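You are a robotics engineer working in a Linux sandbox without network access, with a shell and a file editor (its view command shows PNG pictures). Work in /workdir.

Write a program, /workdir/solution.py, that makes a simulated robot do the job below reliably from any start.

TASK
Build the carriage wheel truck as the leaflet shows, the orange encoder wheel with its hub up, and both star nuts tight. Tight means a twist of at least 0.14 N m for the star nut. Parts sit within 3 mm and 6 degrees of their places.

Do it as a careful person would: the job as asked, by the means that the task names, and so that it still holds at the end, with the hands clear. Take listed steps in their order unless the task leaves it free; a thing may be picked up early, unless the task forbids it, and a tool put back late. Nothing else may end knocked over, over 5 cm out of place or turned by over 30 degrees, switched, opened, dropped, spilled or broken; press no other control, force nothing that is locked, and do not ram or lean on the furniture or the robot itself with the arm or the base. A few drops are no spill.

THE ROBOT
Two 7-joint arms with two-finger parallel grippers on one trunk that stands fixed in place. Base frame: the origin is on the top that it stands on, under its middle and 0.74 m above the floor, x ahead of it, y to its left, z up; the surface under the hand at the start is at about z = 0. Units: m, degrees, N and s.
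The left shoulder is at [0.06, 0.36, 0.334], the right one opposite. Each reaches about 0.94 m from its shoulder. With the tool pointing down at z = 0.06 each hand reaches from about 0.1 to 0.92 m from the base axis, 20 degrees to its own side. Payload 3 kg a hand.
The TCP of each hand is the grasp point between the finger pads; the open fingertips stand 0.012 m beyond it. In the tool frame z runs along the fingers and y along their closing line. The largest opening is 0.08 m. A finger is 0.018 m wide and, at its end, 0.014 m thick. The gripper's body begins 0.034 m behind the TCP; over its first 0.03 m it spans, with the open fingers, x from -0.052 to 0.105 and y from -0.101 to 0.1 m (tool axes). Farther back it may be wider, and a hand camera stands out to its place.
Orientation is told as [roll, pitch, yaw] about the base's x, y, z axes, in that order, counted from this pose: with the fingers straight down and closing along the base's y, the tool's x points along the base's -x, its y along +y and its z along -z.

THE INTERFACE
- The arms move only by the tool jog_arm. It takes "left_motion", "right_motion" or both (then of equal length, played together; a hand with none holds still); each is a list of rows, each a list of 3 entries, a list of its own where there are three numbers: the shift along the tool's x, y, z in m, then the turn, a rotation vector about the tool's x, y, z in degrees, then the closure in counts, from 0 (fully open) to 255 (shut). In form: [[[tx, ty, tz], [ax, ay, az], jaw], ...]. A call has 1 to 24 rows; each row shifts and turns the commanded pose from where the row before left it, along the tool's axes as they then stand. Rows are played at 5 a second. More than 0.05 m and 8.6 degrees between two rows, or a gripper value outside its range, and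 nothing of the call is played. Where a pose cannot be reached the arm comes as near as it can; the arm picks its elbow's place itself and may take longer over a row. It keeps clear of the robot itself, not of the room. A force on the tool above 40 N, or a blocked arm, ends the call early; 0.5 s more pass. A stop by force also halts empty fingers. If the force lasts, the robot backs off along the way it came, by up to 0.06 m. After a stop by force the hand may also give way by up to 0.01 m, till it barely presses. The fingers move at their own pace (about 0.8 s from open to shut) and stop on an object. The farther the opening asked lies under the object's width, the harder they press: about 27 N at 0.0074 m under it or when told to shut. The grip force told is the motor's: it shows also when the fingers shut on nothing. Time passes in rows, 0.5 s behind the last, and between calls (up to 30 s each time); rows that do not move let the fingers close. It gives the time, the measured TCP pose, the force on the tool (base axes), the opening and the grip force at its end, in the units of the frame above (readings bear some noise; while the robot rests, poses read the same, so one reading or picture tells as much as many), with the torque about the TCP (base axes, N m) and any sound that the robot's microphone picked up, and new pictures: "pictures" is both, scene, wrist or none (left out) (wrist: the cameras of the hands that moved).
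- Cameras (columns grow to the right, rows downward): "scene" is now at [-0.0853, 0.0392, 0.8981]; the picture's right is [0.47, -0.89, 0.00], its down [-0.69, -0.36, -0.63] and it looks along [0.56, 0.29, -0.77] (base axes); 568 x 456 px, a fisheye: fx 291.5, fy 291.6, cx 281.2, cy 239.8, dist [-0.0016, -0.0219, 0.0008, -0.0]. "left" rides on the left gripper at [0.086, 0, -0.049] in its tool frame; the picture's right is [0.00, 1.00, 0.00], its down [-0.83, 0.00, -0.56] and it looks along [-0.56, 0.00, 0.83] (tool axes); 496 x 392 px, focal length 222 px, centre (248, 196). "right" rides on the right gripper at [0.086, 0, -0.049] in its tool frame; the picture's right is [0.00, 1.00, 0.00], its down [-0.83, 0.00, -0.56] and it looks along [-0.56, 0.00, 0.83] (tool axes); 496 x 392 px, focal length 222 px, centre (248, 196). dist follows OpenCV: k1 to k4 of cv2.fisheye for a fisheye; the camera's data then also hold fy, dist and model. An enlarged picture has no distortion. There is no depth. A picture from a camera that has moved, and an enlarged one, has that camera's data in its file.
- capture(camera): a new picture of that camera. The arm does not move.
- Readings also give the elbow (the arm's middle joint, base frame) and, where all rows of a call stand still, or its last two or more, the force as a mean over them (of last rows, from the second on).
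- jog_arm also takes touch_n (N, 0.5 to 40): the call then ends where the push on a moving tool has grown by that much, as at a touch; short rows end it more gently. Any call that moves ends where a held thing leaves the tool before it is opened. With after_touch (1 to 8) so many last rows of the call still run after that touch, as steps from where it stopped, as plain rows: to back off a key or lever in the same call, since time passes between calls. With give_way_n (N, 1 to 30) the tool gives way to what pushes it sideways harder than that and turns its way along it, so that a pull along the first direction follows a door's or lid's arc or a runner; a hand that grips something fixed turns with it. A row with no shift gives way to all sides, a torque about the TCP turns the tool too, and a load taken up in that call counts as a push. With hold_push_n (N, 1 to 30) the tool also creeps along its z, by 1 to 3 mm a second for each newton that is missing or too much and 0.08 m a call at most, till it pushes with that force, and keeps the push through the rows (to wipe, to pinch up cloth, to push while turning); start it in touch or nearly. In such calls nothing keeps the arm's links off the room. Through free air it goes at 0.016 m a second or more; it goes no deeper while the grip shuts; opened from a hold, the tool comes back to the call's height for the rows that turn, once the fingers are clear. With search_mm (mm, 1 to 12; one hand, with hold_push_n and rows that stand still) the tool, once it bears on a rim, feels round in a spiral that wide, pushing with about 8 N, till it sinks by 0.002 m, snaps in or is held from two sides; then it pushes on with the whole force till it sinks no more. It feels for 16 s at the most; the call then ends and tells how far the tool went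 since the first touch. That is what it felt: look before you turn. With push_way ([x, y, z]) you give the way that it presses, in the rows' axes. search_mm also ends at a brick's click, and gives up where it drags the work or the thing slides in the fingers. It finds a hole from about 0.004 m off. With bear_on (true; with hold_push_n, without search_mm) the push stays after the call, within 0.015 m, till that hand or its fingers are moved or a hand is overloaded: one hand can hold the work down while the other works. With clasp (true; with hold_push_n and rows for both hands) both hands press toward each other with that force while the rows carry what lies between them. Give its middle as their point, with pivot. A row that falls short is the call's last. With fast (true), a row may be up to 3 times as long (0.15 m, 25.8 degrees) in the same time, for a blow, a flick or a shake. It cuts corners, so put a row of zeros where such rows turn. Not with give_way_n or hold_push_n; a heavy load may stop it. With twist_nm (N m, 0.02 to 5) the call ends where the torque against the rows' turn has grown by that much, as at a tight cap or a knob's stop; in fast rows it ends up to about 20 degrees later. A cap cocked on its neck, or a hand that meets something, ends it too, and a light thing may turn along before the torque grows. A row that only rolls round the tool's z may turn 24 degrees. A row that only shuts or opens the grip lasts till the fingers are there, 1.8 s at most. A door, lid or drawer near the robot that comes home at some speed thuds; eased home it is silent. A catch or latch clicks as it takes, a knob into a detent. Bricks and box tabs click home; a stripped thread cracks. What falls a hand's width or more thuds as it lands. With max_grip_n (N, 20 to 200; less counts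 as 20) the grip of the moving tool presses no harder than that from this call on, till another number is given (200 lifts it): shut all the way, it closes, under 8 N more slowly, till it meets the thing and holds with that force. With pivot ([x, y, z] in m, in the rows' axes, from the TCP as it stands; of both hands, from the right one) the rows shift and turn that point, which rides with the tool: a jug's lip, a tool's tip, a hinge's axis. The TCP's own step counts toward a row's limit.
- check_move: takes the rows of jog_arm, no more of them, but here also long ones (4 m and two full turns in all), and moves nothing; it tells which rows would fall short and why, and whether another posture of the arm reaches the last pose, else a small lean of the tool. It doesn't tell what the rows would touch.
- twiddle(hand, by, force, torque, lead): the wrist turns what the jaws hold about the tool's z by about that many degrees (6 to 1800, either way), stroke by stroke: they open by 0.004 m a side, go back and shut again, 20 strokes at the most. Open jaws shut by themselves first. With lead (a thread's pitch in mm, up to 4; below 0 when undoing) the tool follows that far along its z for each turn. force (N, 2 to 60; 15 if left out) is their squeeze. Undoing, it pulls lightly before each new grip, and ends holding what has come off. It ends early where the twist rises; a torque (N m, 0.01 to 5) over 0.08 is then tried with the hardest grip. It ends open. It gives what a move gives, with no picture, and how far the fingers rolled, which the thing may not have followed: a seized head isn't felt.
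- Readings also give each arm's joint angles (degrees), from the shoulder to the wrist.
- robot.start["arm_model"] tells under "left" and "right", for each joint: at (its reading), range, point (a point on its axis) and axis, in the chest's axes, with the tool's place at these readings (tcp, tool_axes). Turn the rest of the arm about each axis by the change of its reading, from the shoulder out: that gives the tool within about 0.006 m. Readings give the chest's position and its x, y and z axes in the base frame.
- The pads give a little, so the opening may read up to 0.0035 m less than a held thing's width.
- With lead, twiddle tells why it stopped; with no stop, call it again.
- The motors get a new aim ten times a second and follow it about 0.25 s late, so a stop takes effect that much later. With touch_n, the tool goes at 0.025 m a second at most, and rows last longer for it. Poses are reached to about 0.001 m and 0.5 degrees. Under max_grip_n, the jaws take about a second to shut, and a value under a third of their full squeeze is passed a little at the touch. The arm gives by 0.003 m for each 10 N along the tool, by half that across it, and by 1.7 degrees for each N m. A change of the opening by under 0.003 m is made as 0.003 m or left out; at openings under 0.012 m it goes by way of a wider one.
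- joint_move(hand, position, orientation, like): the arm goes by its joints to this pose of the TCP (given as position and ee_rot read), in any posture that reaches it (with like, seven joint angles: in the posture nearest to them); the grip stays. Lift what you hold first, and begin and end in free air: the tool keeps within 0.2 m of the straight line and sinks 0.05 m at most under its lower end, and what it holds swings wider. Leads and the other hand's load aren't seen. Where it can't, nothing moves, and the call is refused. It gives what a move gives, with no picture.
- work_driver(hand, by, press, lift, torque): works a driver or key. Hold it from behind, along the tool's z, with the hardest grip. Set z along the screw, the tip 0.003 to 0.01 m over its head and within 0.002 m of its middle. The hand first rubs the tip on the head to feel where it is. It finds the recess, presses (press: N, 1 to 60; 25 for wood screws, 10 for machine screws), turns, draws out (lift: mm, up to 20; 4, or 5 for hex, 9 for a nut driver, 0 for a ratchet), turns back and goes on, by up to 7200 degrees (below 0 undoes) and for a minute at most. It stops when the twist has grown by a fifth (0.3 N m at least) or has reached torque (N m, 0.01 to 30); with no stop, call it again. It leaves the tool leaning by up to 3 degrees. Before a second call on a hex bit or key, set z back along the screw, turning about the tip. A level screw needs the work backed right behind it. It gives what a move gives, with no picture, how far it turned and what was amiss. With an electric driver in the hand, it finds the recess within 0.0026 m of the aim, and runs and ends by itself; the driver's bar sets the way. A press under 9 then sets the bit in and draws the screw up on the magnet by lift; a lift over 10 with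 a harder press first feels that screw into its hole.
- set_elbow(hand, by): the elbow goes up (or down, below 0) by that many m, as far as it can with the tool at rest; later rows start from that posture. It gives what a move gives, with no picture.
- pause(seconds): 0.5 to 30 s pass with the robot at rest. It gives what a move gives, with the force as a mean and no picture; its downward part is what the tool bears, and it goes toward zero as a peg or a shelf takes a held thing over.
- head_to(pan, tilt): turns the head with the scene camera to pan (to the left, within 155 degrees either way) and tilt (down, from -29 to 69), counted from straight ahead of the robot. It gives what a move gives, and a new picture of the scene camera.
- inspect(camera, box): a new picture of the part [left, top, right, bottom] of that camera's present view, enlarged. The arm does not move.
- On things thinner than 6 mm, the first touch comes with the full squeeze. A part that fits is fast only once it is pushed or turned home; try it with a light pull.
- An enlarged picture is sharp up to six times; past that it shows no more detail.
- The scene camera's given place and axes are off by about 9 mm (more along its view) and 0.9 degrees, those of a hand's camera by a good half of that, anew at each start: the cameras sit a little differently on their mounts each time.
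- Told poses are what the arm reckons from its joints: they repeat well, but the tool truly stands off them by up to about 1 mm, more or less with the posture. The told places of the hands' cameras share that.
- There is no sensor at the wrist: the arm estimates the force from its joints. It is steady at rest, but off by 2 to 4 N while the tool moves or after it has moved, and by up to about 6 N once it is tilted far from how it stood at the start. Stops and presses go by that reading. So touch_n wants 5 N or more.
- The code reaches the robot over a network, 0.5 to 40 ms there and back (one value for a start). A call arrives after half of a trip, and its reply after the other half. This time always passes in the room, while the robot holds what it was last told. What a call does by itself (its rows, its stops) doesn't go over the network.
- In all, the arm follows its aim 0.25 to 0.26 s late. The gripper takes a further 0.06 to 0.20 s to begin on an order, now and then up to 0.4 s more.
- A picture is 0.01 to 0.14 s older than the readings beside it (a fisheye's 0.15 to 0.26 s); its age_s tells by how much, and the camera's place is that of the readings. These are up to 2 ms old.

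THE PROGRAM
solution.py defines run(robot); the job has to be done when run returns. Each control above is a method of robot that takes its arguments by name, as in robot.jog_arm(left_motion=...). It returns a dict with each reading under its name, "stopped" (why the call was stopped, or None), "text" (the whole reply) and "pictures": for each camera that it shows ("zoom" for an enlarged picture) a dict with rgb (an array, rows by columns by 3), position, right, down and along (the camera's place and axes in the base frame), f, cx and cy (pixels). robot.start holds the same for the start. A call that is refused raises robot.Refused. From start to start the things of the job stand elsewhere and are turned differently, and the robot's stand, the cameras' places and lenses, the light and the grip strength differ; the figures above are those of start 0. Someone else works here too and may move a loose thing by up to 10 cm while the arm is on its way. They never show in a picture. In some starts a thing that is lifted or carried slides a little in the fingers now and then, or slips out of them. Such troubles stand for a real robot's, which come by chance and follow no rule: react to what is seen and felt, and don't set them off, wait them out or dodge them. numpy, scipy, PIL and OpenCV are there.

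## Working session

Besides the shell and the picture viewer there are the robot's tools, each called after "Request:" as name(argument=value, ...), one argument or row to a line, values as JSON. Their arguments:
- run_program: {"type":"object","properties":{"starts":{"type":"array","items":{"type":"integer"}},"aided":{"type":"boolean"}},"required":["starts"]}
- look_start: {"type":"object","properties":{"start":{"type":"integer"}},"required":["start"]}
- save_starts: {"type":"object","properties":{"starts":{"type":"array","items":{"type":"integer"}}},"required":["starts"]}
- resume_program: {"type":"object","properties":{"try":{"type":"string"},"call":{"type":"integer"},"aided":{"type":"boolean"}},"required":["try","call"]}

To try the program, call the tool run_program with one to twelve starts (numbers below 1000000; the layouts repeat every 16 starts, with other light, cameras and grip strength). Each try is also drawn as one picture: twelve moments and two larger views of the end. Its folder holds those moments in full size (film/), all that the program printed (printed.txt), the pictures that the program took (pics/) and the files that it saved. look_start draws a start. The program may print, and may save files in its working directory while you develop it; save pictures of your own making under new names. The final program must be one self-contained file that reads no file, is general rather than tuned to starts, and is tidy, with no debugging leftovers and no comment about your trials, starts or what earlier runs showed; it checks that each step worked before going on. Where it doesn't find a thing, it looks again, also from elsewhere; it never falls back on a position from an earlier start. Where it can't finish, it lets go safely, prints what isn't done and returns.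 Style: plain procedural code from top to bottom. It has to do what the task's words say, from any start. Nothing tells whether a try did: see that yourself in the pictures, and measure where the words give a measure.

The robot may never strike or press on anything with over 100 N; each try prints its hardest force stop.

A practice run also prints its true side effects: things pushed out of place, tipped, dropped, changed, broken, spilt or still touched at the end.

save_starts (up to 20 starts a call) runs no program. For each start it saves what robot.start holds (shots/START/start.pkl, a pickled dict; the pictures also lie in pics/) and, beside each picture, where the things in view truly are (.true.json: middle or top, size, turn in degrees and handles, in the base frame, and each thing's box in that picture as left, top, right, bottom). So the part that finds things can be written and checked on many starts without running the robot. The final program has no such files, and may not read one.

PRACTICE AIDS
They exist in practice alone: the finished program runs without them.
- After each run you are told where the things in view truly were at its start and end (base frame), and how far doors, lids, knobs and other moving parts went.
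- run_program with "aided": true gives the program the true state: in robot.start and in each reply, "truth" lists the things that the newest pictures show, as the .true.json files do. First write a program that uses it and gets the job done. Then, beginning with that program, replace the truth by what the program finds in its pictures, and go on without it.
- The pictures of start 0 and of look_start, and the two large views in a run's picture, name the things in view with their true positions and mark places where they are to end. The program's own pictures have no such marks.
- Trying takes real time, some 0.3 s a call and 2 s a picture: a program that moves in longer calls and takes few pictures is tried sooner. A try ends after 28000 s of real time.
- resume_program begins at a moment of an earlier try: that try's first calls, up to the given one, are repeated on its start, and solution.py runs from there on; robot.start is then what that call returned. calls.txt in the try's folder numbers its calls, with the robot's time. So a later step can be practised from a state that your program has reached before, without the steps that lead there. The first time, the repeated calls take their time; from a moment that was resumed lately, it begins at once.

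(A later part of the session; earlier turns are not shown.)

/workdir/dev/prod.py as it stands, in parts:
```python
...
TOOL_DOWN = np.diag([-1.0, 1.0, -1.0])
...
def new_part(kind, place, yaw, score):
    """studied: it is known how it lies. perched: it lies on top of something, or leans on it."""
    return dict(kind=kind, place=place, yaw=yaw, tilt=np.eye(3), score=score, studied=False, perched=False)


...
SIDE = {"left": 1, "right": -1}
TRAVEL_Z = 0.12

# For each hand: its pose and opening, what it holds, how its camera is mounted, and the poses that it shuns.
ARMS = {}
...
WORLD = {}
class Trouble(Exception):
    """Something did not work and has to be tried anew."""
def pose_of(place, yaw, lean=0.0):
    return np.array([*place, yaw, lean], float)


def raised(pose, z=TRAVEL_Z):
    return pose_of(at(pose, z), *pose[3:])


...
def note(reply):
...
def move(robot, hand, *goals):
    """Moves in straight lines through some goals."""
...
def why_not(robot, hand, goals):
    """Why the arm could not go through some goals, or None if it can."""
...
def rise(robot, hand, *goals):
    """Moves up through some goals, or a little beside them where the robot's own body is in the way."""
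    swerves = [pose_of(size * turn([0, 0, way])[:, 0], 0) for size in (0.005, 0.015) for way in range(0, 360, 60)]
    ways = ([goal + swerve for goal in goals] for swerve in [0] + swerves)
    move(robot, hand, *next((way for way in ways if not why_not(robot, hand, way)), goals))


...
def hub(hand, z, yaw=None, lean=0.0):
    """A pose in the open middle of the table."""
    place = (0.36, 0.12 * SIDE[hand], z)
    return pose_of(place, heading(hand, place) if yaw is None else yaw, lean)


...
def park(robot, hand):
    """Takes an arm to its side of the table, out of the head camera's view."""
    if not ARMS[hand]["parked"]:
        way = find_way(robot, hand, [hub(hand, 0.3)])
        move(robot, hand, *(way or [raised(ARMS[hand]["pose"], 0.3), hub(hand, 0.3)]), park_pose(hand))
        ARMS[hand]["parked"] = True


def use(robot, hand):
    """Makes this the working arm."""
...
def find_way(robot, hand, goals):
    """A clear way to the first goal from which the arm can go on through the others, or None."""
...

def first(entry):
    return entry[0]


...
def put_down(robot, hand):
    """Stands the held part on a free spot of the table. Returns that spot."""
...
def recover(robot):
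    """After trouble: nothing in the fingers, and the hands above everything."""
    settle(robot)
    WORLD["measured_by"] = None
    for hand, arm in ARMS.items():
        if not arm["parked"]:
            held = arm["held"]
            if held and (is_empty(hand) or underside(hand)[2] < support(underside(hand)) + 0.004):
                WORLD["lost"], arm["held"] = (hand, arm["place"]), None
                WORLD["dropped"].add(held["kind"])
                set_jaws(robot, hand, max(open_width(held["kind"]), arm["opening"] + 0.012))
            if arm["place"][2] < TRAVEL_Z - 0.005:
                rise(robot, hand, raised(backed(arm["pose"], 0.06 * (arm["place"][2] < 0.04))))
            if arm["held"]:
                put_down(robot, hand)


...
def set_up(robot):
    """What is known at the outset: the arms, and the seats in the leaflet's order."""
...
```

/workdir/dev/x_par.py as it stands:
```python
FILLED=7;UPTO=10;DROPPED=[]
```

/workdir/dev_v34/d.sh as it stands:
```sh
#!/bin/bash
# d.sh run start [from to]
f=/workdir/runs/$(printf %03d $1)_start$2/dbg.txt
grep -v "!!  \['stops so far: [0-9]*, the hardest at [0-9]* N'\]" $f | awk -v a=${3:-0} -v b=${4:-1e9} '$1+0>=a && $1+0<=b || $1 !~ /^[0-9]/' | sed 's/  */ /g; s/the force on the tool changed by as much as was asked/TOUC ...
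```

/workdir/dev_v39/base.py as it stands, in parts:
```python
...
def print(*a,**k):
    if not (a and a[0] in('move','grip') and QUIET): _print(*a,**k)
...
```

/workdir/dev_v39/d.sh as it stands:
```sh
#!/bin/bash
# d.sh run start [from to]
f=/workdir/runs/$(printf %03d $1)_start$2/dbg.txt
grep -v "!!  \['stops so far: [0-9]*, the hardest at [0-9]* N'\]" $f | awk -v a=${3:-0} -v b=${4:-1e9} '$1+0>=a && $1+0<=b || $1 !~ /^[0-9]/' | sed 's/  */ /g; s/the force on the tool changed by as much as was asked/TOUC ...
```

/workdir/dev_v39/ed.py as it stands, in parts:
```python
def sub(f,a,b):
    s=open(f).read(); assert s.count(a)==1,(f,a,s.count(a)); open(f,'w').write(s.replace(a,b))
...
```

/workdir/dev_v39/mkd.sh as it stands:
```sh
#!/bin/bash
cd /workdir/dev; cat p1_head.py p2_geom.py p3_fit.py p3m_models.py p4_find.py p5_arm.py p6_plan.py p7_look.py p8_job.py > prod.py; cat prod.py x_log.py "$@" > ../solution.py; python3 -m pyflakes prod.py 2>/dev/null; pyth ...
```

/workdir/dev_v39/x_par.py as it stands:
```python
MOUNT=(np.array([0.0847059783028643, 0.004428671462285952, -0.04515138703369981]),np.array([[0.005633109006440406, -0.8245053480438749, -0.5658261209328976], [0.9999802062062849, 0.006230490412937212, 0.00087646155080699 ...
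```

```bash
cd /workdir; cp dev_v39/prod.py solution.py; cat $(ls -d runs/*_start128 | tail -1)/printed.txt | cut -c1-700; cd dev; ./d.sh 46 128 0 270 | grep goto | cut -c1-140
```

```text
[-78.5, -52.4, 80.9, 173.3, 75.7, 53.8, -70.1] [0.091, 0.1059, 0.5372] [ 3.05100000e-01  4.64900000e-01  1.19300000e-01 -1.74533014e-04
  1.00000152e-01]
{'left': {'at': [3.45, 3.84, 2.24, 113.58, -0.16, 62.47, 5.77], 'range': [[-164.0, 164.0], [-99.0, 99.0], [-164.0, 164.0], [6.0, 174.0], [-164.0, 164.0], [-33.0, 179.0], [-209.0, 119.0]], 'point': [[0.06, 0.36, 0.0], [0.06, 0.36, 0.0], [0.0811, 0.3587, 0.3153], [0.163, 0.3506, 0.3098], [0.54, 0.3128, 0.2063], [0.54, 0.3128, 0.2063], [0.6278, 0.3039, 0.0995]], 'axis': [[0.0, 0.0, -1.0], [0.0602, 0.9982, 0.0], [-0.0668, 0.004, -0.9978], [0.0991, 0.9951, -0.0026], [-0.8833, 0.0892, 0.4603], [0.1004, 0.995, -0.0001], [-0.0021, 0.0003, 1.0]], 'slides': [False, False, False, False, False, False, False], 'tcp': [0.628, 0.3039, -0.0005], 'tool_axes': [[-1.0, -0.0002, -0.0021], [-0.0002, 1.0, -0.0003
a hub left hand would fall short: row 1 (row 1: the arm would meet the robot's body; short by 0.303 m and 33.0 degrees; another posture of the arm reaches the last pose)
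a hubhigh left hand would fall short: row 1 (row 1: the arm would meet the robot's body; short by 0.349 m and 34.0 degrees; another posture of the arm reaches the last pose)
a up ok
a up_hub left hand would fall short: row 2 (row 2: the arm would meet the robot's body; short by 0.26 m and 29.0 degrees; another posture of the arm reaches the last pose)
a out ok
a stud left hand would fall short: row 1, 2 (row 1: joint 4 at its end (1 is at the shoulder); short by 0.12 m and 25.0 degrees; another posture of the arm reaches the last pose)
a side left hand would fall short: row 1 (row 1: joint 4 at its end (1 is at the shoulder); short by 0.021 m and 0.0 degrees; another posture of the arm reaches the last pose)
a side2 left hand would fall short: row 1 (row 1: joint 4 at its end (1 is at the shoulder); short by 0.122 m and 0.0 degrees; another posture of the arm reaches the last pose)
elbow [-76.7, -46.4, 77.8, 173.6, 72.0, 48.0, -68.2] [0.0891, 0.1302, 0.564] [ 3.05800000e-01  4.64600000e-01  1.19800000e-01 -1.74533014e-04
  1.00000152e-01] None time_s: 269.4 | left_position: [0.3058, 0.4646, 0.1198] | left_ee_rot: [0.1, 0.1, 0.0] | left_force: [0.7, -0.8, 1.4] | left_moment: [-0.1, -0.07, -0.04] | left_width: 0.0171 | left_finger_force: 26.0 | left_joint 
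b0 hub left hand would fall short: row 1 (row 1: the arm would meet the robot's body; short by 0.304 m and 34.0 degrees; another posture of the arm reaches the last pose)
b0 hubhigh left hand would fall short: row 1 (row 1: the arm would meet the robot's body; short by 0.348 m and 34.0 degrees; another posture of the arm reaches the last pose)
b0 up ok
b0 up_hub left hand would fall short: row 2 (row 2: the arm would meet the robot's body; short by 0.26 m and 29.0 degrees; another posture of the arm reaches the last pose)
b0 out ok
b0 stud left hand would fall short: row 1, 2 (row 1: joint 4 at its end (1 is at the shoulder); short by 0.12 m and 25.0 degrees; another posture of the arm reaches the last pose)
b0 side left hand would fall short: row 1 (row 1: joint 4 at its end (1 is at the shoulder); short by 0.021 m and 0.0 degrees; another posture of the arm reaches the last pose)
b0 side2 left hand would fall short: row 1 (row 1: joint 4 at its end (1 is at the shoulder); short by 0.122 m and 0.0 degrees; another posture of the arm reaches the last pose)
elbow [-76.7, -46.5, 77.9, 173.6, 72.0, 48.1, -68.2] [0.0891, 0.1302, 0.564] [ 3.05800000e-01  4.64700000e-01  1.19800000e-01 -1.74533014e-04
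  1.00000152e-01] None time_s: 270.3 | left_position: [0.3058, 0.4647, 0.1198] | left_ee_rot: [0.1, 0.1, 0.0] | left_force: [0.6, -0.8, 1.5] | left_moment: [-0.08, -0.04, -0.05] | left_width: 0.0171 | left_finger_force: 26.0 | left_joint
elbow [-76.7, -46.5, 77.9, 173.6, 72.0, 48.1, -68.2] [0.0891, 0.1302, 0.564] [ 3.05800000e-01  4.64600000e-01  1.19800000e-01 -1.74533014e-04
  1.00000152e-01] None time_s: 271.1 | left_position: [0.3058, 0.4646, 0.1198] | left_ee_rot: [0.1, 0.1, 0.0] | left_force: [0.6, -0.8, 1.4] | left_moment: [-0.1, -0.07, -0.03] | left_width: 0.0171 | left_finger_force: 25.8 | left_joint 
b2 hub left hand would fall short: row 1 (row 1: the arm would meet the robot's body; short by 0.304 m and 34.0 degrees; another posture of the arm reaches the last pose)
b2 hubhigh left hand would fall short: row 1 (row 1: the arm would meet the robot's body; short by 0.348 m and 34.0 degrees; another posture of the arm reaches the last pose)
b2 up ok
b2 up_hub left hand would fall short: row 2 (row 2: the arm would meet the robot's body; short by 0.26 m and 29.0 degrees; another posture of the arm reaches the last pose)
b2 out ok
b2 stud left hand would fall short: row 1, 2 (row 1: joint 4 at its end (1 is at the shoulder); short by 0.12 m and 25.0 degrees; another posture of the arm reaches the last pose)
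b2 side left hand would fall short: row 1 (row 1: joint 4 at its end (1 is at the shoulder); short by 0.021 m and 0.0 degrees; another posture of the arm reaches the last pose)
b2 side2 left hand would fall short: row 1 (row 1: joint 4 at its end (1 is at the shoulder); short by 0.122 m and 0.0 degrees; another posture of the arm reaches the last pose)
 33.3 #26 goto left [365.6 79.0 135.0 y1.3 l0.0] of 57 checks 1 elbows [[12, 30, 65], [-3, -38, 65]]
 41.6 #31 goto left [143.8 69.7 14.0 y-118.9 l0.0] of 37 checks 2 elbows [[3, 35, 66], [-3, -38, 65]]
 54.0 #47 goto left [320.3 5.9 47.0 y-83.6 l0.3] of 21 checks 4 elbows [[14, 27, 64], [-3, -38, 65]]
 75.5 #67 goto left [370.3 86.3 135.0 y1.9 l0.0] of 56 checks 6 elbows [[12, 31, 65], [-3, -38, 65]]
 82.6 #73 goto left [415.8 -178.3 14.0 y-86.5 l0.0] of 74 checks 7 elbows [[24, 19, 55], [-3, -38, 65]]
 97.0 #91 goto left [315.4 165.5 47.0 y-67.2 l0.2] of 21 checks 9 elbows [[7, 33, 66], [-3, -38, 65]]
 125.4 #120 goto left [370.4 86.4 135.0 y1.9 l0.0] of 56 checks 11 elbows [[12, 30, 65], [-3, -38, 65]]
 130.9 #126 goto left [438.8 225.7 14.0 y-19.5 l0.0] of 30 checks 12 elbows [[15, 33, 65], [-3, -38, 65]]
 145.9 #144 goto left [320.3 5.8 47.0 y-83.6 l-0.7] of 21 checks 14 elbows [[15, 29, 64], [-3, -38, 65]]
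 165.7 #167 goto left [370.2 86.3 135.0 y1.9 l0.0] of 56 checks 16 elbows [[12, 31, 65], [-3, -38, 65]]
 171.7 #173 goto left [290.8 -137.3 14.0 y-80.1 l0.0] of 87 checks 17 elbows [[22, 24, 59], [-3, -38, 65]]
 185.0 #189 goto left [314.7 166.6 47.0 y-67.2 l-0.7] of 21 checks 19 elbows [[4, 31, 66], [-3, -38, 65]]
 211.7 #220 goto left [370.1 86.5 135.0 y1.9 l0.0] of 56 checks 21 elbows [[12, 30, 65], [-3, -38, 65]]
 217.9 #226 goto left [499.8 -174.3 14.0 y-80.5 l0.0] of 64 checks 22 elbows [[33, 24, 47], [-3, -38, 65]]
 231.7 #244 goto left [320.2 6.4 59.4 y-83.6 l0.2] of 21 checks 24 elbows [[24, 36, 61], [-3, -38, 65]]
 252.1 #268 goto left [370.2 86.7 135.0 y1.9 l0.0] of 56 checks 26 elbows [[14, 33, 65], [-3, -38, 65]]
 258.3 #274 goto left [308.8 463.7 14.0 y-0.0 l0.0] of 68 checks 27 elbows [[10, 10, 53], [-3, -38, 65]]
 268.4 #351 goto left None of 21 checks 91 elbows [[9, 11, 54], [-3, -38, 65]]
```

```bash
cd /workdir/dev; cat > x_stuck.py <<'E'


def run(robot):
    r = robot.start
    r["pictures"] = dict(left=None, right=None)
    set_up(robot)
    hand = "left"; arm = ARMS[hand]; arm["jaw"] = 255
    def test(tag):
        for name, goals in dict(hub=[hub(hand, 0.12)], hubhigh=[hub(hand, 0.3)], stud=[pose_of((0.315, 0.167, 0.12), -60)],
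                                via=[hub(hand, 0.3), pose_of((0.315, 0.167, 0.12), -60)]).items():
            print("  ", tag, name, (why_not(robot, hand, goals) or "ok")[:200].replace("\n", " | "))
    def show(tag, r): print(tag, r["time_s"], r["left_joint angles"], r["left_elbow"], np.round(arm["pose"], 3), r["left_width"], r["stopped"])
    for z in (0.3, 0.4):
        rise(robot, hand, raised(arm["pose"], z)); show("up", note(robot.pause(seconds=0.5))); test("up")
        if MODE == 0:
            for i in range(2):
                show("elbow", note(robot.set_elbow(hand=hand, by=0.3)))
            test("elbow")
    goal = hub(hand, 0.4)
    try:
        r = note(robot.joint_move(hand=hand, position=goal[:3].tolist(), orientation=[0, 0, goal[3]], like=[-goal[3], -20, 0, 130, 0, 70, 0]))
        show("joint", r); print(r["text"][:900]); test("joint")
    except robot.Refused as e:
        print("refused", e)
E
echo MODE=0 > x_par.py; cat prod.py x_par.py x_stuck.py > ../solution.py
```

```text
(no output)
```

Request:
resume_program(
  try="046_start128",
  call=288,
)

```text
start 128: the program ran to its end; ended at 280 s after 31 calls; force stops 0; side effects: wt high0 is still touched; picture: runs/048_start128/film.png
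truly, at the start (base frame, m): truck plate middle [0.318, 0.087, 0.038], turned -88.0 degrees; grooved wheel middle [0.435, 0.226, 0.009], turned 141.0 degrees; grooved wheel middle [0.3, -0.136, 0.009], turned -40.0 degrees; encoder wheel middle [0.282, -0.368, 0.013], turned 124.0 degrees; keeper bar middle [0.446, -0.015, 0.005], turned 113.0 degrees; star nut middle [0.193, 0.124, 0.008], turned 74.0 degrees; star nut middle [0.139, 0.008, 0.008], turned -166.0 degrees; leaflet middle [0.619, 0.202, 0.133], turned -89.0 degrees
truly, at the end (base frame, m): truck plate middle [0.318, 0.087, 0.038], turned -88.0 degrees; brass spacer middle [0.36, 0.119, 0.391], turned 177.0 degrees; grooved wheel middle [0.32, 0.007, 0.033], turned 78.0 degrees; grooved wheel middle [0.314, 0.168, 0.033], turned -27.0 degrees; encoder wheel middle [0.282, -0.368, 0.013], turned 124.0 degrees; keeper bar middle [0.446, -0.015, 0.005], turned 113.0 degrees; star nut middle [0.193, 0.124, 0.008], turned 74.0 degrees; star nut middle [0.139, 0.008, 0.008], turned -166.0 degrees; leaflet middle [0.619, 0.202, 0.133], turned -89.0 degrees
up 270.9 [-73.9, -73.8, 45.0, 164.0, 42.8, 85.3, -62.6] [0.0373, 0.068, 0.478] [0.305 0.465 0.3   0.1   0.1  ] 0.0171 None
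   up hub ok
   up hubhigh ok
   up stud ok
   up via ok
elbow 272.6 [-33.3, -54.3, 9.9, 167.5, 8.8, 66.7, -30.9] [-0.1069, 0.2331, 0.5841] [0.305 0.466 0.3   0.1   0.   ] 0.0171 None
elbow 273.4 [-33.4, -54.3, 10.0, 167.5, 8.9, 66.7, -30.9] [-0.1069, 0.2331, 0.5841] [ 0.305  0.466  0.3    0.1   -0.   ] 0.0171 None
   elbow hub ok
   elbow hubhigh ok
   elbow stud ok
   elbow via ok
up 275.5 [-33.6, -56.1, 7.5, 153.8, 6.3, 82.1, -30.1] [-0.115, 0.2309, 0.578] [ 0.304  0.465  0.4    0.1   -0.   ] 0.0171 None
   up hub ok
   up hubhigh ok
   up stud ok
   up via ok
elbow 276.4 [-33.6, -56.1, 7.5, 153.8, 6.3, 82.1, -30.1] [-0.115, 0.2309, 0.578] [ 0.304  0.465  0.4    0.1   -0.   ] 0.0171 None
elbow 277.2 [-33.6, -56.1, 7.5, 153.8, 6.3, 82.1, -30.1] [-0.115, 0.2309, 0.578] [ 0.304  0.465  0.4    0.1   -0.   ] 0.0171 None
   elbow hub ok
   elbow hubhigh ok
   elbow stud ok
   elbow via ok
joint 280.0 [38.1, -31.7, 0.5, 139.5, 0.3, 71.9, -0.2] [-0.0162, 0.4178, 0.646] [  0.36    0.12    0.401 -38.6    -0.2  ] 0.0171 None
time_s: 280.0
left_position: [0.3596, 0.1202, 0.4006]
left_ee_rot: [-0.1, -0.2, -38.6]
left_force: [0.3, 0.2, 0.0]
left_moment: [0.0, -0.27, -0.13]
left_width: 0.0171
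left_finger_force: 25.6
left_joint angles: [38.1, -31.7, 0.5, 139.5, 0.3, 71.9, -0.2]
left_elbow: [-0.0162, 0.4178, 0.646]
right_position: [0.3304, -0.6996, 0.4205]
right_ee_rot: [-0.2, 0.2, -45.1]
right_force: [-2.3, 0.7, 1.7]
right_moment: [-0.17, -0.01, 0.02]
right_width: 0.0801
right_finger_force: 0.1
right_joint angles: [-14.3, -27.0, -31.3, 128.6, -14.2, 75.5, 6.1]
right_elbow: [-0.029, -0.382, 0.6481]
chest position: [-0.0001, -0.0, 0.3342]
chest axes: [[1.0, -0.0001, 0.0001], [0.0001, 1.0, -0.0001], [-0.0001, 0.0001, 1.0]]
head pan, tilt: [0.0, 66.0]
   joint hub ok
   joint hubhigh ok
   joint stud ok
   joint via ok
```

```bash
cd /workdir; cat $(ls -d runs/*_start128 | tail -1)/printed.txt | cut -c1-260; cd dev; echo MODE=1 > x_par.py; cat prod.py x_par.py x_stuck.py > ../solution.py
```

```text
up 270.9 [-73.9, -73.8, 45.0, 164.0, 42.8, 85.3, -62.6] [0.0373, 0.068, 0.478] [0.305 0.465 0.3   0.1   0.1  ] 0.0171 None
   up hub ok
   up hubhigh ok
   up stud ok
   up via ok
elbow 272.6 [-33.3, -54.3, 9.9, 167.5, 8.8, 66.7, -30.9] [-0.1069, 0.2331, 0.5841] [0.305 0.466 0.3   0.1   0.   ] 0.0171 None
elbow 273.4 [-33.4, -54.3, 10.0, 167.5, 8.9, 66.7, -30.9] [-0.1069, 0.2331, 0.5841] [ 0.305  0.466  0.3    0.1   -0.   ] 0.0171 None
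   elbow hub ok
   elbow hubhigh ok
   elbow stud ok
   elbow via ok
up 275.5 [-33.6, -56.1, 7.5, 153.8, 6.3, 82.1, -30.1] [-0.115, 0.2309, 0.578] [ 0.304  0.465  0.4    0.1   -0.   ] 0.0171 None
   up hub ok
   up hubhigh ok
   up stud ok
   up via ok
elbow 276.4 [-33.6, -56.1, 7.5, 153.8, 6.3, 82.1, -30.1] [-0.115, 0.2309, 0.578] [ 0.304  0.465  0.4    0.1   -0.   ] 0.0171 None
elbow 277.2 [-33.6, -56.1, 7.5, 153.8, 6.3, 82.1, -30.1] [-0.115, 0.2309, 0.578] [ 0.304  0.465  0.4    0.1   -0.   ] 0.0171 None
   elbow hub ok
   elbow hubhigh ok
   elbow stud ok
   elbow via ok
joint 280.0 [38.1, -31.7, 0.5, 139.5, 0.3, 71.9, -0.2] [-0.0162, 0.4178, 0.646] [  0.36    0.12    0.401 -38.6    -0.2  ] 0.0171 None
time_s: 280.0
left_position: [0.3596, 0.1202, 0.4006]
left_ee_rot: [-0.1, -0.2, -38.6]
left_force: [0.3, 0.2, 0.0]
left_moment: [0.0, -0.27, -0.13]
left_width: 0.0171
left_finger_force: 25.6
left_joint angles: [38.1, -31.7, 0.5, 139.5, 0.3, 71.9, -0.2]
left_elbow: [-0.0162, 0.4178, 0.646]
right_position: [0.3304, -0.6996, 0.4205]
right_ee_rot: [-0.2, 0.2, -45.1]
right_force: [-2.3, 0.7, 1.7]
right_moment: [-0.17, -0.01, 0.02]
right_width: 0.0801
right_finger_force: 0.1
right_joint angles: [-14.3, -27.0, -31.3, 128.6, -14.2, 75.5, 6.1]
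right_elbow: [-0.029, -0.382, 0.6481]
chest position: [-0.0001, -0.0, 0.3342]
chest axes: [[1.0, -0.0001, 0.0001], [0.0001, 1.0, -0.0001], [-0.0001, 0.0001, 1.0]]
head pan, tilt: [0.0, 66.0]
   joint hub ok
   joint hubhigh ok
   joint stud ok
   joint via ok
```

Request:
resume_program(
  try="046_start128",
  call=288,
)

```text
start 128: the program ran to its end; ended at 277 s after 19 calls; force stops 0; side effects: wt high0 is still touched; picture: runs/049_start128/film.png
truly, at the start (base frame, m): truck plate middle [0.318, 0.087, 0.038], turned -88.0 degrees; grooved wheel middle [0.435, 0.226, 0.009], turned 141.0 degrees; grooved wheel middle [0.3, -0.136, 0.009], turned -40.0 degrees; encoder wheel middle [0.282, -0.368, 0.013], turned 124.0 degrees; keeper bar middle [0.446, -0.015, 0.005], turned 113.0 degrees; star nut middle [0.193, 0.124, 0.008], turned 74.0 degrees; star nut middle [0.139, 0.008, 0.008], turned -166.0 degrees; leaflet middle [0.619, 0.202, 0.133], turned -89.0 degrees
truly, at the end (base frame, m): truck plate middle [0.318, 0.087, 0.038], turned -88.0 degrees; brass spacer middle [0.361, 0.119, 0.391], turned 178.0 degrees; grooved wheel middle [0.32, 0.007, 0.033], turned 78.0 degrees; grooved wheel middle [0.314, 0.168, 0.033], turned -27.0 degrees; encoder wheel middle [0.282, -0.368, 0.013], turned 124.0 degrees; keeper bar middle [0.446, -0.015, 0.005], turned 113.0 degrees; star nut middle [0.193, 0.124, 0.008], turned 74.0 degrees; star nut middle [0.139, 0.008, 0.008], turned -166.0 degrees; leaflet middle [0.619, 0.202, 0.133], turned -89.0 degrees
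up 270.9 [-73.9, -73.8, 45.0, 164.0, 42.8, 85.3, -62.6] [0.0373, 0.068, 0.478] [0.305 0.465 0.3   0.1   0.1  ] 0.0171 None
   up hub ok
   up hubhigh ok
   up stud ok
   up via ok
up 273.1 [-78.6, -71.5, 34.6, 150.8, 32.8, 96.3, -62.4] [0.051, 0.078, 0.4989] [0.304 0.467 0.4   0.101 0.1  ] 0.0171 None
   up hub ok
   up hubhigh ok
   up stud ok
   up via ok
joint 277.1 [38.0, -31.5, 0.6, 139.3, 0.4, 72.1, -0.2] [-0.0151, 0.418, 0.6471] [  0.36    0.12    0.401 -38.6     0.   ] 0.0171 None
time_s: 277.1
left_position: [0.3599, 0.1195, 0.4009]
left_ee_rot: [0.0, 0.0, -38.6]
left_force: [-0.5, 0.8, 0.8]
left_moment: [-0.12, -0.33, 0.13]
left_width: 0.0171
left_finger_force: 26.0
left_joint angles: [38.0, -31.5, 0.6, 139.3, 0.4, 72.1, -0.2]
left_elbow: [-0.0151, 0.418, 0.6471]
right_position: [0.3305, -0.6996, 0.4204]
right_ee_rot: [-0.2, 0.2, -45.1]
right_force: [-2.7, 1.9, 0.3]
right_moment: [-0.24, -0.06, 0.03]
right_width: 0.0801
right_finger_force: 0.1
right_joint angles: [-14.3, -27.0, -31.3, 128.6, -14.2, 75.5, 6.1]
right_elbow: [-0.0291, -0.382, 0.6478]
chest position: [-0.0001, -0.0, 0.3342]
chest axes: [[1.0, -0.0001, 0.0], [0.0001, 1.0, 0.0], [0.0, 0.0, 1.0]]
head pan, tilt: [0.0, 66.0]
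   joint hub ok
   joint hubhigh ok
   joint stud ok
   joint via ok
```

```bash
cd /workdir; cp dev_v39/prod.py solution.py; cat $(ls -d runs/*_start128 | tail -1)/printed.txt | cut -c1-260; cd dev; ./d.sh 46 112 | grep goto | grep -A2 -E "\[30[0-9.]* 46" | cut -c1-140; cat ../runs/04[06]*/dbg.txt ../runs/03[5-7]*/dbg.txt | grep -c "goto"; grep -H "goto .* None" ../runs/04[06]*/dbg.txt ../runs/03[5-7]*/dbg.txt | grep -v start128 | cut -c1-170
```

```text
up 270.9 [-73.9, -73.8, 45.0, 164.0, 42.8, 85.3, -62.6] [0.0373, 0.068, 0.478] [0.305 0.465 0.3   0.1   0.1  ] 0.0171 None
   up hub ok
   up hubhigh ok
   up stud ok
   up via ok
up 273.1 [-78.6, -71.5, 34.6, 150.8, 32.8, 96.3, -62.4] [0.051, 0.078, 0.4989] [0.304 0.467 0.4   0.101 0.1  ] 0.0171 None
   up hub ok
   up hubhigh ok
   up stud ok
   up via ok
joint 277.1 [38.0, -31.5, 0.6, 139.3, 0.4, 72.1, -0.2] [-0.0151, 0.418, 0.6471] [  0.36    0.12    0.401 -38.6     0.   ] 0.0171 None
time_s: 277.1
left_position: [0.3599, 0.1195, 0.4009]
left_ee_rot: [0.0, 0.0, -38.6]
left_force: [-0.5, 0.8, 0.8]
left_moment: [-0.12, -0.33, 0.13]
left_width: 0.0171
left_finger_force: 26.0
left_joint angles: [38.0, -31.5, 0.6, 139.3, 0.4, 72.1, -0.2]
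left_elbow: [-0.0151, 0.418, 0.6471]
right_position: [0.3305, -0.6996, 0.4204]
right_ee_rot: [-0.2, 0.2, -45.1]
right_force: [-2.7, 1.9, 0.3]
right_moment: [-0.24, -0.06, 0.03]
right_width: 0.0801
right_finger_force: 0.1
right_joint angles: [-14.3, -27.0, -31.3, 128.6, -14.2, 75.5, 6.1]
right_elbow: [-0.0291, -0.382, 0.6478]
chest position: [-0.0001, -0.0, 0.3342]
chest axes: [[1.0, -0.0001, 0.0], [0.0001, 1.0, 0.0], [0.0, 0.0, 1.0]]
head pan, tilt: [0.0, 66.0]
   joint hub ok
   joint hubhigh ok
   joint stud ok
   joint via ok
2405
../runs/035_start67/dbg.txt: 356.1 #440       goto left None of 21 checks 105 elbows [[18, 20, 59], [-8, -44, 62]]
../runs/035_start67/dbg.txt: 763.1 #779       goto right None of 21 checks 154 elbows [[-2, 37, 65], [7, -34, 66]]
../runs/035_start68/dbg.txt: 343.2 #412     goto left None of 64 checks 100 elbows [[13, 36, 65], [-5, -40, 64]]
../runs/036_start83/dbg.txt: 105.9 #124       goto right None of 21 checks 31 elbows [[0, 36, 65], [18, -25, 62]]
../runs/036_start83/dbg.txt: 359.6 #469       goto left None of 21 checks 126 elbows [[20, 20, 58], [-2, -37, 65]]
../runs/037_start84/dbg.txt: 325.9 #429     goto left None of 64 checks 106 elbows [[-4, 18, 59], [6, -31, 66]]
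```

```bash
cd /workdir/dev; cat > e52.py <<'E'
from ed import *
sub('p6_plan.py','''def first(entry):''','''def unfold(robot, hand):
    """Frees an arm that has folded up so far that no straight way leads back to the middle of the table."""
    if not find_way(robot, hand, [hub(hand, TRAVEL_Z)]):
        goal = hub(hand, 0.4)
        rise(robot, hand, raised(ARMS[hand]["pose"], 0.35))
        note(robot.joint_move(hand=hand, position=goal[:3].tolist(), orientation=[0, 0, goal[3]], like=OPEN_POSTURE))


def first(entry):''')
sub('p5_arm.py','''TRAVEL_Z = 0.12
''','''TRAVEL_Z = 0.12
OPEN_POSTURE = [40, -30, 0, 140, 0, 70, 0]
''')
sub('p8_job.py','''            if arm["held"]:
                put_down(robot, hand)
''','''            unfold(robot, hand)
            if arm["held"]:
                put_down(robot, hand)
''')
sub('p8_job.py','nothing in the fingers, and the hands above everything.','nothing in the fingers, and the hands above everything and free to move.')
E
PYTHONPATH=. python3 e52.py
cat > x_stuck.py <<'E'
_cv=clear_view
def clear_view(robot):
    if not ST.get('stuck'):
        ST['stuck']=1
        ARMS['right']['parked']=True
        ARMS['left'].update(jaw=255,held=dict(kind='spacer',place=np.array([0,0,0.0135]),axes=TOOL_DOWN.T,share=0.9))
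        WORLD.update(plate=(np.array([0.3174,0.0867,0.0009]),91.9),leaflet=(np.array([0.527,0.2,0]),1.0),
            loose=[new_part(k,np.array([x,y,0]),a,3) for k,x,y,a in (('encoder',0.282,-0.368,0),('bar',0.446,-0.015,113),('nut',0.193,0.124,0),('nut',0.139,0.008,0))])
        for s in WORLD['seats'][:FILLED]: s['filled']=s['done']=True
        raise Trouble('test')
    park(robot,'left')
    # the right arm's joint move, too
    use(robot,'right');move(robot,'right',pose_of((0.33,-0.25,0.12),-60,15))
    global find_way
    keep=find_way;find_way=lambda *a:None
    unfold(robot,'right');find_way=keep
    print('right after unfold',ST['last']['right_joint angles'],ARMS['right']['pose'].round(3))
    park(robot,'right')
E
echo 'FILLED=5;UPTO=8;DROPPED=[]' > x_par.py; ./mkd.sh x_par.py x_stuck.py x_res.py; awk 'length>120' prod.py; sed -n 1,40p x_log.py | cut -c1-220
for s in 105 108 111 112 114 117 118 119 121 124 130; do echo == $s; W=150 ./d.sh 46 $s | grep -A9 "slide_bar" | grep -E "goto|part (True|False) bar|slid to|!!" | head -7; done
```

```text
1880 prod.py


import pickle,functools,traceback,time,builtins,re
np.set_printoptions(suppress=True,precision=2,linewidth=220)
LOG=[];CTX=[];DBG=[];ST=dict(t=0,checks=0,truth=[],calls=0)
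def dbg(*a): DBG.append('%6.1f #%d '%(ST['t'],ST['calls'])+'  '*len(CTX)+' '.join(str(x) for x in a))
def print(*a):
    dbg('>>>',*a)
    builtins.print('%.0f'%ST['t'],*a)
def _ctx(name,after=None,quiet=False):
    f=globals()[name]
    def g(*a,**k):
        if not quiet: dbg(name,*[x if isinstance(x,str) else (x.get('kind'),x.get('stud','')) for x in a if isinstance(x,(str,dict)) and (isinstance(x,str) or 'kind' in x)])
        CTX.append(name)
        try: r=f(*a,**k)
        finally: CTX.pop()
        if after: after(r,*a,**k)
        return r
    globals()[name]=g
def _pose(p): return '[%.1f %.1f %.1f y%.1f l%.1f]'%(*(p[:3]*1000),*p[3:])
_note=note
def note(r):
    ST['t']=r.get('time_s',ST['t']);ST['truth']=r.get('truth') or ST['truth']
    ex=[l for l in r['text'].split('\n') if l and not l.startswith(('left_','right_','chest','head pan','time_s','truth','stops so far')) and 'joints allow' not in l and 'picture' not in l]
    r2=_note(r)
    if ex or r.get('stopped'):
        dbg('!!',r.get('stopped') if r.get('stopped') and not any(r['stopped'] in e for e in ex) else '',[e[:230].replace("; the commanded pose now lies on the row's line, as far along as the tool got",'') for e in ex],[
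    ST['last']=r
    for h in ARMS: ST['low']=min(ST.get('low',9),r[h+'_elbow'][2])
    return r2
_hv=hand_view
def hand_view(robot,hand,*a,**k):
    v=_hv(robot,hand,*a,**k);arm=ARMS[hand]
    LOG.append(dict(v,tag='/'.join(CTX[-2:]),h=hand,t=ST['t'],mount=arm['mount'],held=arm['held'] and dict(arm['held']),plate=WORLD['plate'],fits=[]));v['id']=len(LOG)-1
    return v
_fp=fit_pose
def fit_pose(sights,*a,**k):
    r=_fp(sights,*a,**k)
    if 'id' in sights[0][0]: LOG[sights[0][0]['id']]['fits'].append(r)
    return r
== 105
 410.1 #453 goto right [428.3 -252.2 22.0 y39.0 l0.0] of 75 checks 62 elbows [[-5, 42, 64], [22, -33, 62]]
 411.2 #456 part True bar [423.14 -35.45 -0.03] 99.2 v89 sh 1.00
 416.5 #460 !! ['row 5 (right hand): TOUCH'] [('[422.7 -35.5 22.5 y8.9 l0.0]', 0.0799, [-1.1, 0.1, 1.2])]
 429.1 #465 slid to [ 434.6 -249.1 0. ] 129.6
 433.5 #468 goto right [434.6 -249.1 15.9 y129.6 l15.0] of 1 checks 64 elbows [[-6, 41, 64], [12, -31, 65]]
 434.5 #471 part True bar [ 429.4 -227.78 0.16] 119.4 v91 sh 1.00
== 108
 352.3 #396 goto left [483.0 415.8 22.0 y12.0 l0.0] of 84 checks 40 elbows [[13, 24, 63], [-4, -39, 64]]
 353.3 #399 part True bar [462.58 173.34 0.04] 85.8 v78 sh 1.00
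 358.3 #403 !! ['row 5 (left hand): TOUCH'] [('[463.7 173.3 21.8 y-4.4 l0.4]', 0.0799, [1.2, 2.8, 0.3])]
 371.8 #408 slid to [489. 415.8 0. ] 100.80000000000001
 376.1 #411 goto left [489.0 415.8 14.0 y-79.2 l-0.0] of 3 checks 42 elbows [[18, 32, 64], [-4, -39, 64]]
 377.1 #414 part True bar [488.33 415.2 0.06] 101.2 v80 sh 1.00
== 111
 524.1 #547 goto left [405.4 106.6 15.9 y-14.0 l15.0] of 113 checks 55 elbows [[18, 30, 63], [-11, -52, 57]]
 525.2 #550 part True bar [402.45 89.46 -0.01] 75.7 v106 sh 1.00
 538.3 #558 slid to [378.11 -6.48 0. ] 75.77714049628811
 541.2 #561 goto left [349.2 166.9 135.0 y3.5 l0.0] of 48 checks 57 elbows [[7, 33, 66], [-11, -52, 57]]
 545.9 #565 goto left [378.1 -6.5 14.0 y-104.2 l0.0] of 2 checks 58 elbows [[18, 28, 63], [-11, -52, 57]]
== 112
 338.8 #376 goto right [443.9 -1.0 15.9 y23.0 l15.0] of 127 checks 46 elbows [[5, 31, 66], [9, -11, 54]]
 339.8 #379 part True bar [445.39 -15.5 0.32] 112.5 v80 sh 1.00
 352.8 #387 slid to [ 483.13 -107.49 0. ] 112.27411807096992
 357.1 #390 goto right [483.1 -107.5 14.0 y112.3 l-0.0] of 3 checks 48 elbows [[5, 31, 66], [13, -19, 60]]
 358.1 #393 part True bar [ 481.47 -102.25 -0.01] 112.2 v82 sh 1.00
 361.7 #397 part True bar [ 481.12 -102.08 0.08] 112.3 v83 sh 1.00
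== 114
 453.4 #459 goto right [366.9 -22.3 15.9 y8.0 l15.0] of 150 checks 55 elbows [[2, 33, 66], [19, -32, 63]]
 454.4 #462 part True bar [373.13 -78.62 0.01] 96.8 v94 sh 1.00
 467.6 #470 slid to [ 379.51 -138.24 0. ] 96.52537581856568
 471.9 #473 goto right [379.5 -138.2 14.0 y96.5 l0.0] of 2 checks 57 elbows [[2, 33, 66], [12, -31, 65]]
 472.9 #476 part True bar [ 379.78 -132.05 0. ] 96.5 v96 sh 1.00
 476.7 #480 part True bar [ 379.24 -131.96 0.07] 96.5 v97 sh 0.98
== 117
 381.9 #402 goto right [401.8 -17.3 14.0 y1.0 l0.0] of 136 checks 42 elbows [[-3, 38, 65], [0, -12, 55]]
 383.0 #405 part True bar [402.82 -19.14 0.1 ] 91.3 v81 sh 1.00
 396.4 #413 slid to [401.13 101.78 0. ] 91.1
 400.6 #416 goto right [401.1 101.8 14.0 y91.1 l-0.0] of 2 checks 44 elbows [[-3, 38, 65], [6, -12, 55]]
 401.6 #419 part True bar [402.63 94.71 0.17] 90.9 v83 sh 1.00
 405.3 #423 part True bar [402.55 94.8 0.23] 90.9 v84 sh 0.97
== 118
 381.8 #416 goto right [471.5 108.3 14.0 y10.0 l0.0] of 62 checks 46 elbows [[-4, 40, 64], [8, -7, 48]]
 382.8 #419 part True bar [462.76 164.1 0.06] 100.8 v87 sh 1.00
 394.4 #427 slid to [451.19 223.77 0. ] 100.8994763967053
 400.9 #431 goto right [451.2 223.8 14.0 y100.9 l-0.0] of 2 checks 48 elbows [[-4, 40, 64], [12, -8, 48]]
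 401.9 #434 part True bar [452.84 217.2 0.02] 100.7 v89 sh 1.00
 405.6 #438 part True bar [452.94 217.03 -0.12] 100.8 v90 sh 0.96
== 119
 484.1 #501 goto left [368.7 -104.2 23.9 y-2.0 l15.0] of 62 checks 69 elbows [[9, 19, 61], [1, -34, 66]]
 485.1 #504 part True bar [373.7 36.83 0.25] 73.4 v94 sh 1.00
 490.3 #508 !! ['row 5 (left hand): TOUCH'] [('[373.2 37.5 24.5 y-16.5 l15.0]', 0.0796, [-1.0, 1.5, -0.1])]
 499.8 #513 slid to [ 373.6 -104.3 0. ] 88.3
 504.1 #516 goto left [373.6 -104.3 14.0 y-91.7 l0.0] of 2 checks 71 elbows [[9, 15, 59], [1, -34, 66]]
 505.1 #519 part True bar [ 373.96 -103.72 0.15] 87.5 v96 sh 1.00
== 121
 392.9 #416 goto right [415.2 48.0 14.0 y9.0 l0.0] of 96 checks 46 elbows [[-4, 40, 64], [0, -9, 52]]
 393.9 #419 part True bar [423.74 -35.41 0.32] 99.4 v84 sh 1.00
 410.3 #427 slid to [389.32 162.05 0. ] 99.6
 414.6 #430 goto right [389.3 162.0 14.0 y99.6 l0.0] of 2 checks 48 elbows [[-4, 40, 64], [5, -9, 52]]
 415.6 #433 part True bar [392.45 155.99 0.16] 99.5 v86 sh 1.00
 419.1 #437 part True bar [392.53 155.76 0.21] 99.5 v87 sh 0.98
== 124
 474.9 #492 goto left [466.4 392.0 22.0 y12.0 l0.0] of 82 checks 86 elbows [[13, 24, 63], [-1, -35, 65]]
 475.9 #495 part True bar [462.73 173.18 0.21] 86.2 v104 sh 1.00
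 481.1 #499 !! ['row 5 (left hand): TOUCH'] [('[463.2 173.0 22.4 y-3.5 l-0.2]', 0.0802, [-0.9, 0.5, 0.8])]
 493.9 #504 slid to [470.2 394. 0. ] 100.9
 498.8 #507 goto left [470.2 394.0 14.0 y-79.1 l-0.0] of 3 checks 88 elbows [[16, 33, 65], [-1, -35, 65]]
 499.8 #510 part True bar [468.95 395.25 0.17] 100.7 v106 sh 1.00
== 130
 413.6 #430 goto right [364.3 -20.9 15.9 y7.0 l15.0] of 150 checks 47 elbows [[-8, 44, 62], [8, -20, 62]]
 414.7 #433 part True bar [373.31 -78.01 0.22] 97.0 v84 sh 1.00
 426.3 #441 slid to [ 379.73 -138.7 0. ] 97.07445539996118
 430.6 #444 goto right [379.7 -138.7 14.0 y97.1 l0.0] of 2 checks 49 elbows [[-8, 44, 62], [15, -35, 65]]
 431.7 #447 part True bar [ 379.84 -132.11 0.15] 97.2 v86 sh 1.00
 435.5 #451 part True bar [ 379.57 -132.48 0.16] 97.1 v87 sh 1.00
```

Request:
resume_program(
  try="046_start128",
  call=288,
)

```text
start 128: the program ran to its end; ended at 487 s after 219 calls; force stops 0; side effects: none; picture: runs/050_start128/film.png
truly, at the start (base frame, m): truck plate middle [0.318, 0.087, 0.038], turned -88.0 degrees; grooved wheel middle [0.435, 0.226, 0.009], turned 141.0 degrees; grooved wheel middle [0.3, -0.136, 0.009], turned -40.0 degrees; encoder wheel middle [0.282, -0.368, 0.013], turned 124.0 degrees; keeper bar middle [0.446, -0.015, 0.005], turned 113.0 degrees; star nut middle [0.193, 0.124, 0.008], turned 74.0 degrees; star nut middle [0.139, 0.008, 0.008], turned -166.0 degrees; leaflet middle [0.619, 0.202, 0.133], turned -89.0 degrees
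truly, at the end (base frame, m): truck plate middle [0.318, 0.087, 0.038], turned -88.0 degrees; grooved wheel middle [0.32, 0.007, 0.033], turned 78.0 degrees; grooved wheel middle [0.314, 0.168, 0.033], turned -27.0 degrees; encoder wheel middle [0.318, 0.087, 0.039], turned -146.0 degrees; keeper bar middle [0.317, 0.088, 0.057], turned 92.0 degrees; star nut middle [0.193, 0.124, 0.008], turned 74.0 degrees; star nut middle [0.139, 0.008, 0.008], turned -166.0 degrees
268 Trouble: test.
302 right after unfold [37.3, -31.4, 1.3, 139.4, 0.6, 72.1, -0.5] [ 0.36 -0.12  0.4  38.7   0.  ]
487 Not done: nut, nut.
real 229 cpu 21 pics 42 checks 32 calls 217 elbow 0.44
```

```bash
cd /workdir; cp dev_v39/prod.py solution.py; cat $(ls -d runs/*_start128 | tail -1)/printed.txt | cut -c1-260; cd dev; W=160 ./d.sh 50 128 | head -30
```

```text
268 Trouble: test.
302 right after unfold [37.3, -31.4, 1.3, 139.4, 0.6, 72.1, -0.5] [ 0.36 -0.12  0.4  38.7   0.  ]
487 Not done: nut, nut.
real 229 cpu 21 pics 42 checks 32 calls 217 elbow 0.44
 268.4 #0 >>> Trouble: test.
 268.4 #0 recover
 275.1 #7 put_down left
 277.9 #9 goto left [360.0 -120.0 13.5 y-103.0 l0.0] of 15 checks 5 elbows [[18, 21, 60], [-3, -38, 65]]
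 280.9 #11 !! ['row 7 (left hand): TOUCH'] [('[359.5 -120.2 14.7 y-103.1 l0.2]', 0.0168, [-0.1, -1.1, 0.9])]
 280.9 #11 let_go left
 294.2 #23 calibrated right [ 1.14 -1.75 -8.72] [-0.19 0.35 -0.26] v2 sh 
 302.3 #27 >>> right after unfold [37.3, -31.4, 1.3, 139.4, 0.6, 72.1, -0.5] [ 0.36 -0.12 0.4 38.7 0. ]
 306.9 #30 survey
 307.9 #37 stock 2 enc(272,-375)1.8 nut(187,117)2.3 nut(132,3)2.1 spa(351,-129)3.4 bar(440,-26)2.3
 307.9 #37 look_about
 317.6 #43 calibrated left [-0.43 1.52 -8.13] [-0.29 0.07 0.44] v5 sh 
 320.1 #45 goto left [366.0 79.0 135.0 y1.3 l0.0] of 57 checks 10 elbows [[12, 30, 65], [-4, -40, 64]]
 321.1 #47 plate left [317.53 86.16 1.37] 91.96 v6 sh 0.73 0.79
 321.1 #47 fill ('spacer', 1)
 321.1 #47 pick ('spacer', 1)
 321.1 #47 look_about
 326.3 #50 goto left [355.2 -122.2 14.0 y-103.5 l0.0] of 72 checks 11 elbows [[20, 22, 59], [-4, -40, 64]]
 327.4 #52 stock 7 spa(360,-119)3.2
 327.4 #53 part True spacer [ 359.42 -121.14 0.05] -0.0 v8 sh 0.99
 330.4 #57 part True spacer [ 359.55 -120.83 0.91] 0.2 v9 sh 1.00
 330.4 #57 aim [-0.25 0.43 -0.71]
 334.7 #61 held True [ 0.36 0.11 12.93] lean 0.3 skew -0.00 w 0.0168 v10 sh 0.97
 336.4 #64 put_on left ('spacer', 1)
 336.4 #64 thread_on left ('spacer', 1)
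 338.7 #66 goto left [314.9 165.7 59.3 y-67.3 l0.3] of 21 checks 13 elbows [[7, 33, 66], [-4, -40, 64]]
 339.7 #68 held True [ 0.28 0.08 13. ] lean 0.3 skew -0.00 w 0.0168 v11 sh 0.98
 341.5 #71 held True [ 0.32 0.08 12.96] lean 0.3 skew -0.00 w 0.0168 v12 sh 0.98
 341.5 #72 stays True [0.72 1.03 0.56] v13 sh 0.73
 345.0 #76 aim [ 0.28 -0.09 0.47]
```

```bash
cd /workdir/dev; ./mkd.sh; cp prod.py ../solution.py; mkdir -p ../dev_v41; cp p*.py ../dev_v41/; cat p1_head.py; sed -n '/^def lying/,/^def topple/p' p8_job.py; grep -n -i -E "dbg|debug|todo|start [0-9]|open\(" prod.py
```

```text
1880 prod.py
"""Builds the carriage wheel truck.

The head camera finds the parts. The hand cameras, calibrated on their own finger
pads, measure each part on the table and again in the grip, and measure the plate
just before a part goes onto a stud. Lengths are in m, angles in degrees.
"""
import cv2
import numpy as np
from scipy.ndimage import gaussian_filter1d
from scipy.spatial.transform import Rotation

def lying(part):
    return pose_of(at(part["place"], 0), part["yaw"])


def carried(pose, before, after):
    """Where a pose gets to if it moves along with something."""
    spin = after[3] - before[3]
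    return pose_of(after[:3] + turn([0, 0, spin]) @ (pose - before)[:3], pose[3] + spin, pose[4])


def slides():
    """The slides of the bar in its own axes, the surest first: cost, way, and where the fingertips bear on it.

    They push it from behind where the way allows that. For other ways they have to press on its top and drag it.
    """
    grid, found = np.arange(-12, 13) * 0.02, []
    for x, y, spin in [(x, y, spin) for x in grid for y in grid for spin in range(-45, 46, 15) if x or y]:
        way, cost = pose_of(turn([0, 0, spin / 2]) @ (x, y, 0), spin), 4 * np.linalg.norm((x, y, 0.002 * spin))
        found.append((cost + 2, way, 0.008 * UP))
        if x * y == 0 and abs(spin) <= 600 * abs(y):
            found.append((cost, way, -np.sign((x, y, 0)) * (0.118, 0.028, 0)))
    return sorted(found, key=first)


def slide_opening(bar, fingers):
    """Shut fingers push an end of the bar, and open ones bear on its side or its top."""
    return 0.0 if apart(bar, fingers) > 0.1 else 0.08


def slide_goals(part, seat, points):
    """Nearby spots to which the bar can slide freely, and where a hand fits round it: cost, spot, fingers' place."""
    low, box = points[points[:, 2] < 0.03] * [1, 1, 0], kind_corners("bar", 0, np.eye(3))[None, [0, -1]]

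    def room(pose):
        return gap((low - pose[:3]) @ turn([0, 0, pose[3]]), box)

    start = lying(part)
    least = min(0.012, room(start) - 0.001)
    for cost, way, fingers in slides():
        goal = carried(way, np.zeros(5), start)
        grasps = [pose_of(at(goal, 0.014), goal[3] + side) for side in (0, 180)]
        if room(goal) > 0.015 and clearance(grasps, 0.038, points) > 0.015:
            if min(room(pose) for pose in steps(start, [goal], 0.015, 8)) > least:
                moved = dict(part, place=goal[:3], yaw=goal[3])
                if any(option[0] < 4 for hand in ARMS for option in grasp_options(hand, moved, seat, points, 0.022)):
                    yield cost, goal, start[:3] + turn([0, 0, start[3]]) @ fingers


def slide_options(part, seat):
    """For each hand, ranked ways to slide the bar: above it, above the fingers' place, down there, and the end."""
    points, start, rankings = obstacles(but=part), lying(part), {hand: [] for hand in ARMS}
    for _, (extra, goal, fingers) in zip(range(40), slide_goals(part, seat, points)):
        for hand in ARMS:
            downs = [pose_of(fingers + grasp_height("bar", lean) * UP, yaw, lean)
                     for lean in (-15, 0, 15) for yaw in yaws_at(hand, start, 180, start[3] + 90)]
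            options = [[pose_of(at(start, TRAVEL_Z), *down[3:]), raised(down), down, carried(down, start, goal)]
                       for down in downs]
            ranked = rank(hand, options, slide_opening(start, fingers), points, 0.005)
            rankings[hand] += [(cost + extra, poses) for cost, poses in ranked]
    return rankings


def slide_bar(robot, part, seat):
    """Slides the bar out of a place that is too narrow for the hand. Tells whether it tried."""
    hand, poses = send_best_hand(robot, slide_options(part, seat), 0.08)
    if not hand:
        return False
    settle(robot)
    arm, planned = ARMS[hand], lying(part)
    if not see_again(robot, hand, part):
        return True
    seen = pose_of(at(part["place"], 0), planned[3] + wrap(part["yaw"] - planned[3], 180))
    _, above, down, end = (carried(pose, planned, seen) for pose in poses)
    opening, on_top = slide_opening(seen, down), apart(seen, down) < 0.01
    if apart(down, poses[2]) < 0.015 and rank(hand, [[above, down, end]], opening, obstacles(but=part)):
        set_jaws(robot, hand, opening)
        move(robot, hand, above, raised(down, down[2] + 0.012))
        touched = not shift(robot, hand, -(0.018 if on_top else 0.012) * UP, touch_n=7)
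        if touched == on_top:
            if on_top:
                shift(robot, hand, -0.006 * UP)
            path = steps(arm["pose"], [raised(end, arm["pose"][2])], max(0.004, apart(end, down) / 22), 3)
            jog(robot, hand, rows_through(hand, path), touch_n=20)
            slid = carried(seen, down, arm["pose"])
            part.update(place=at(slid, 0), yaw=slid[3])
        shift(robot, hand, 0.012 * UP)
        rise(robot, hand, raised(arm["pose"]))
    return True


def topple(robot, part, axis):
```

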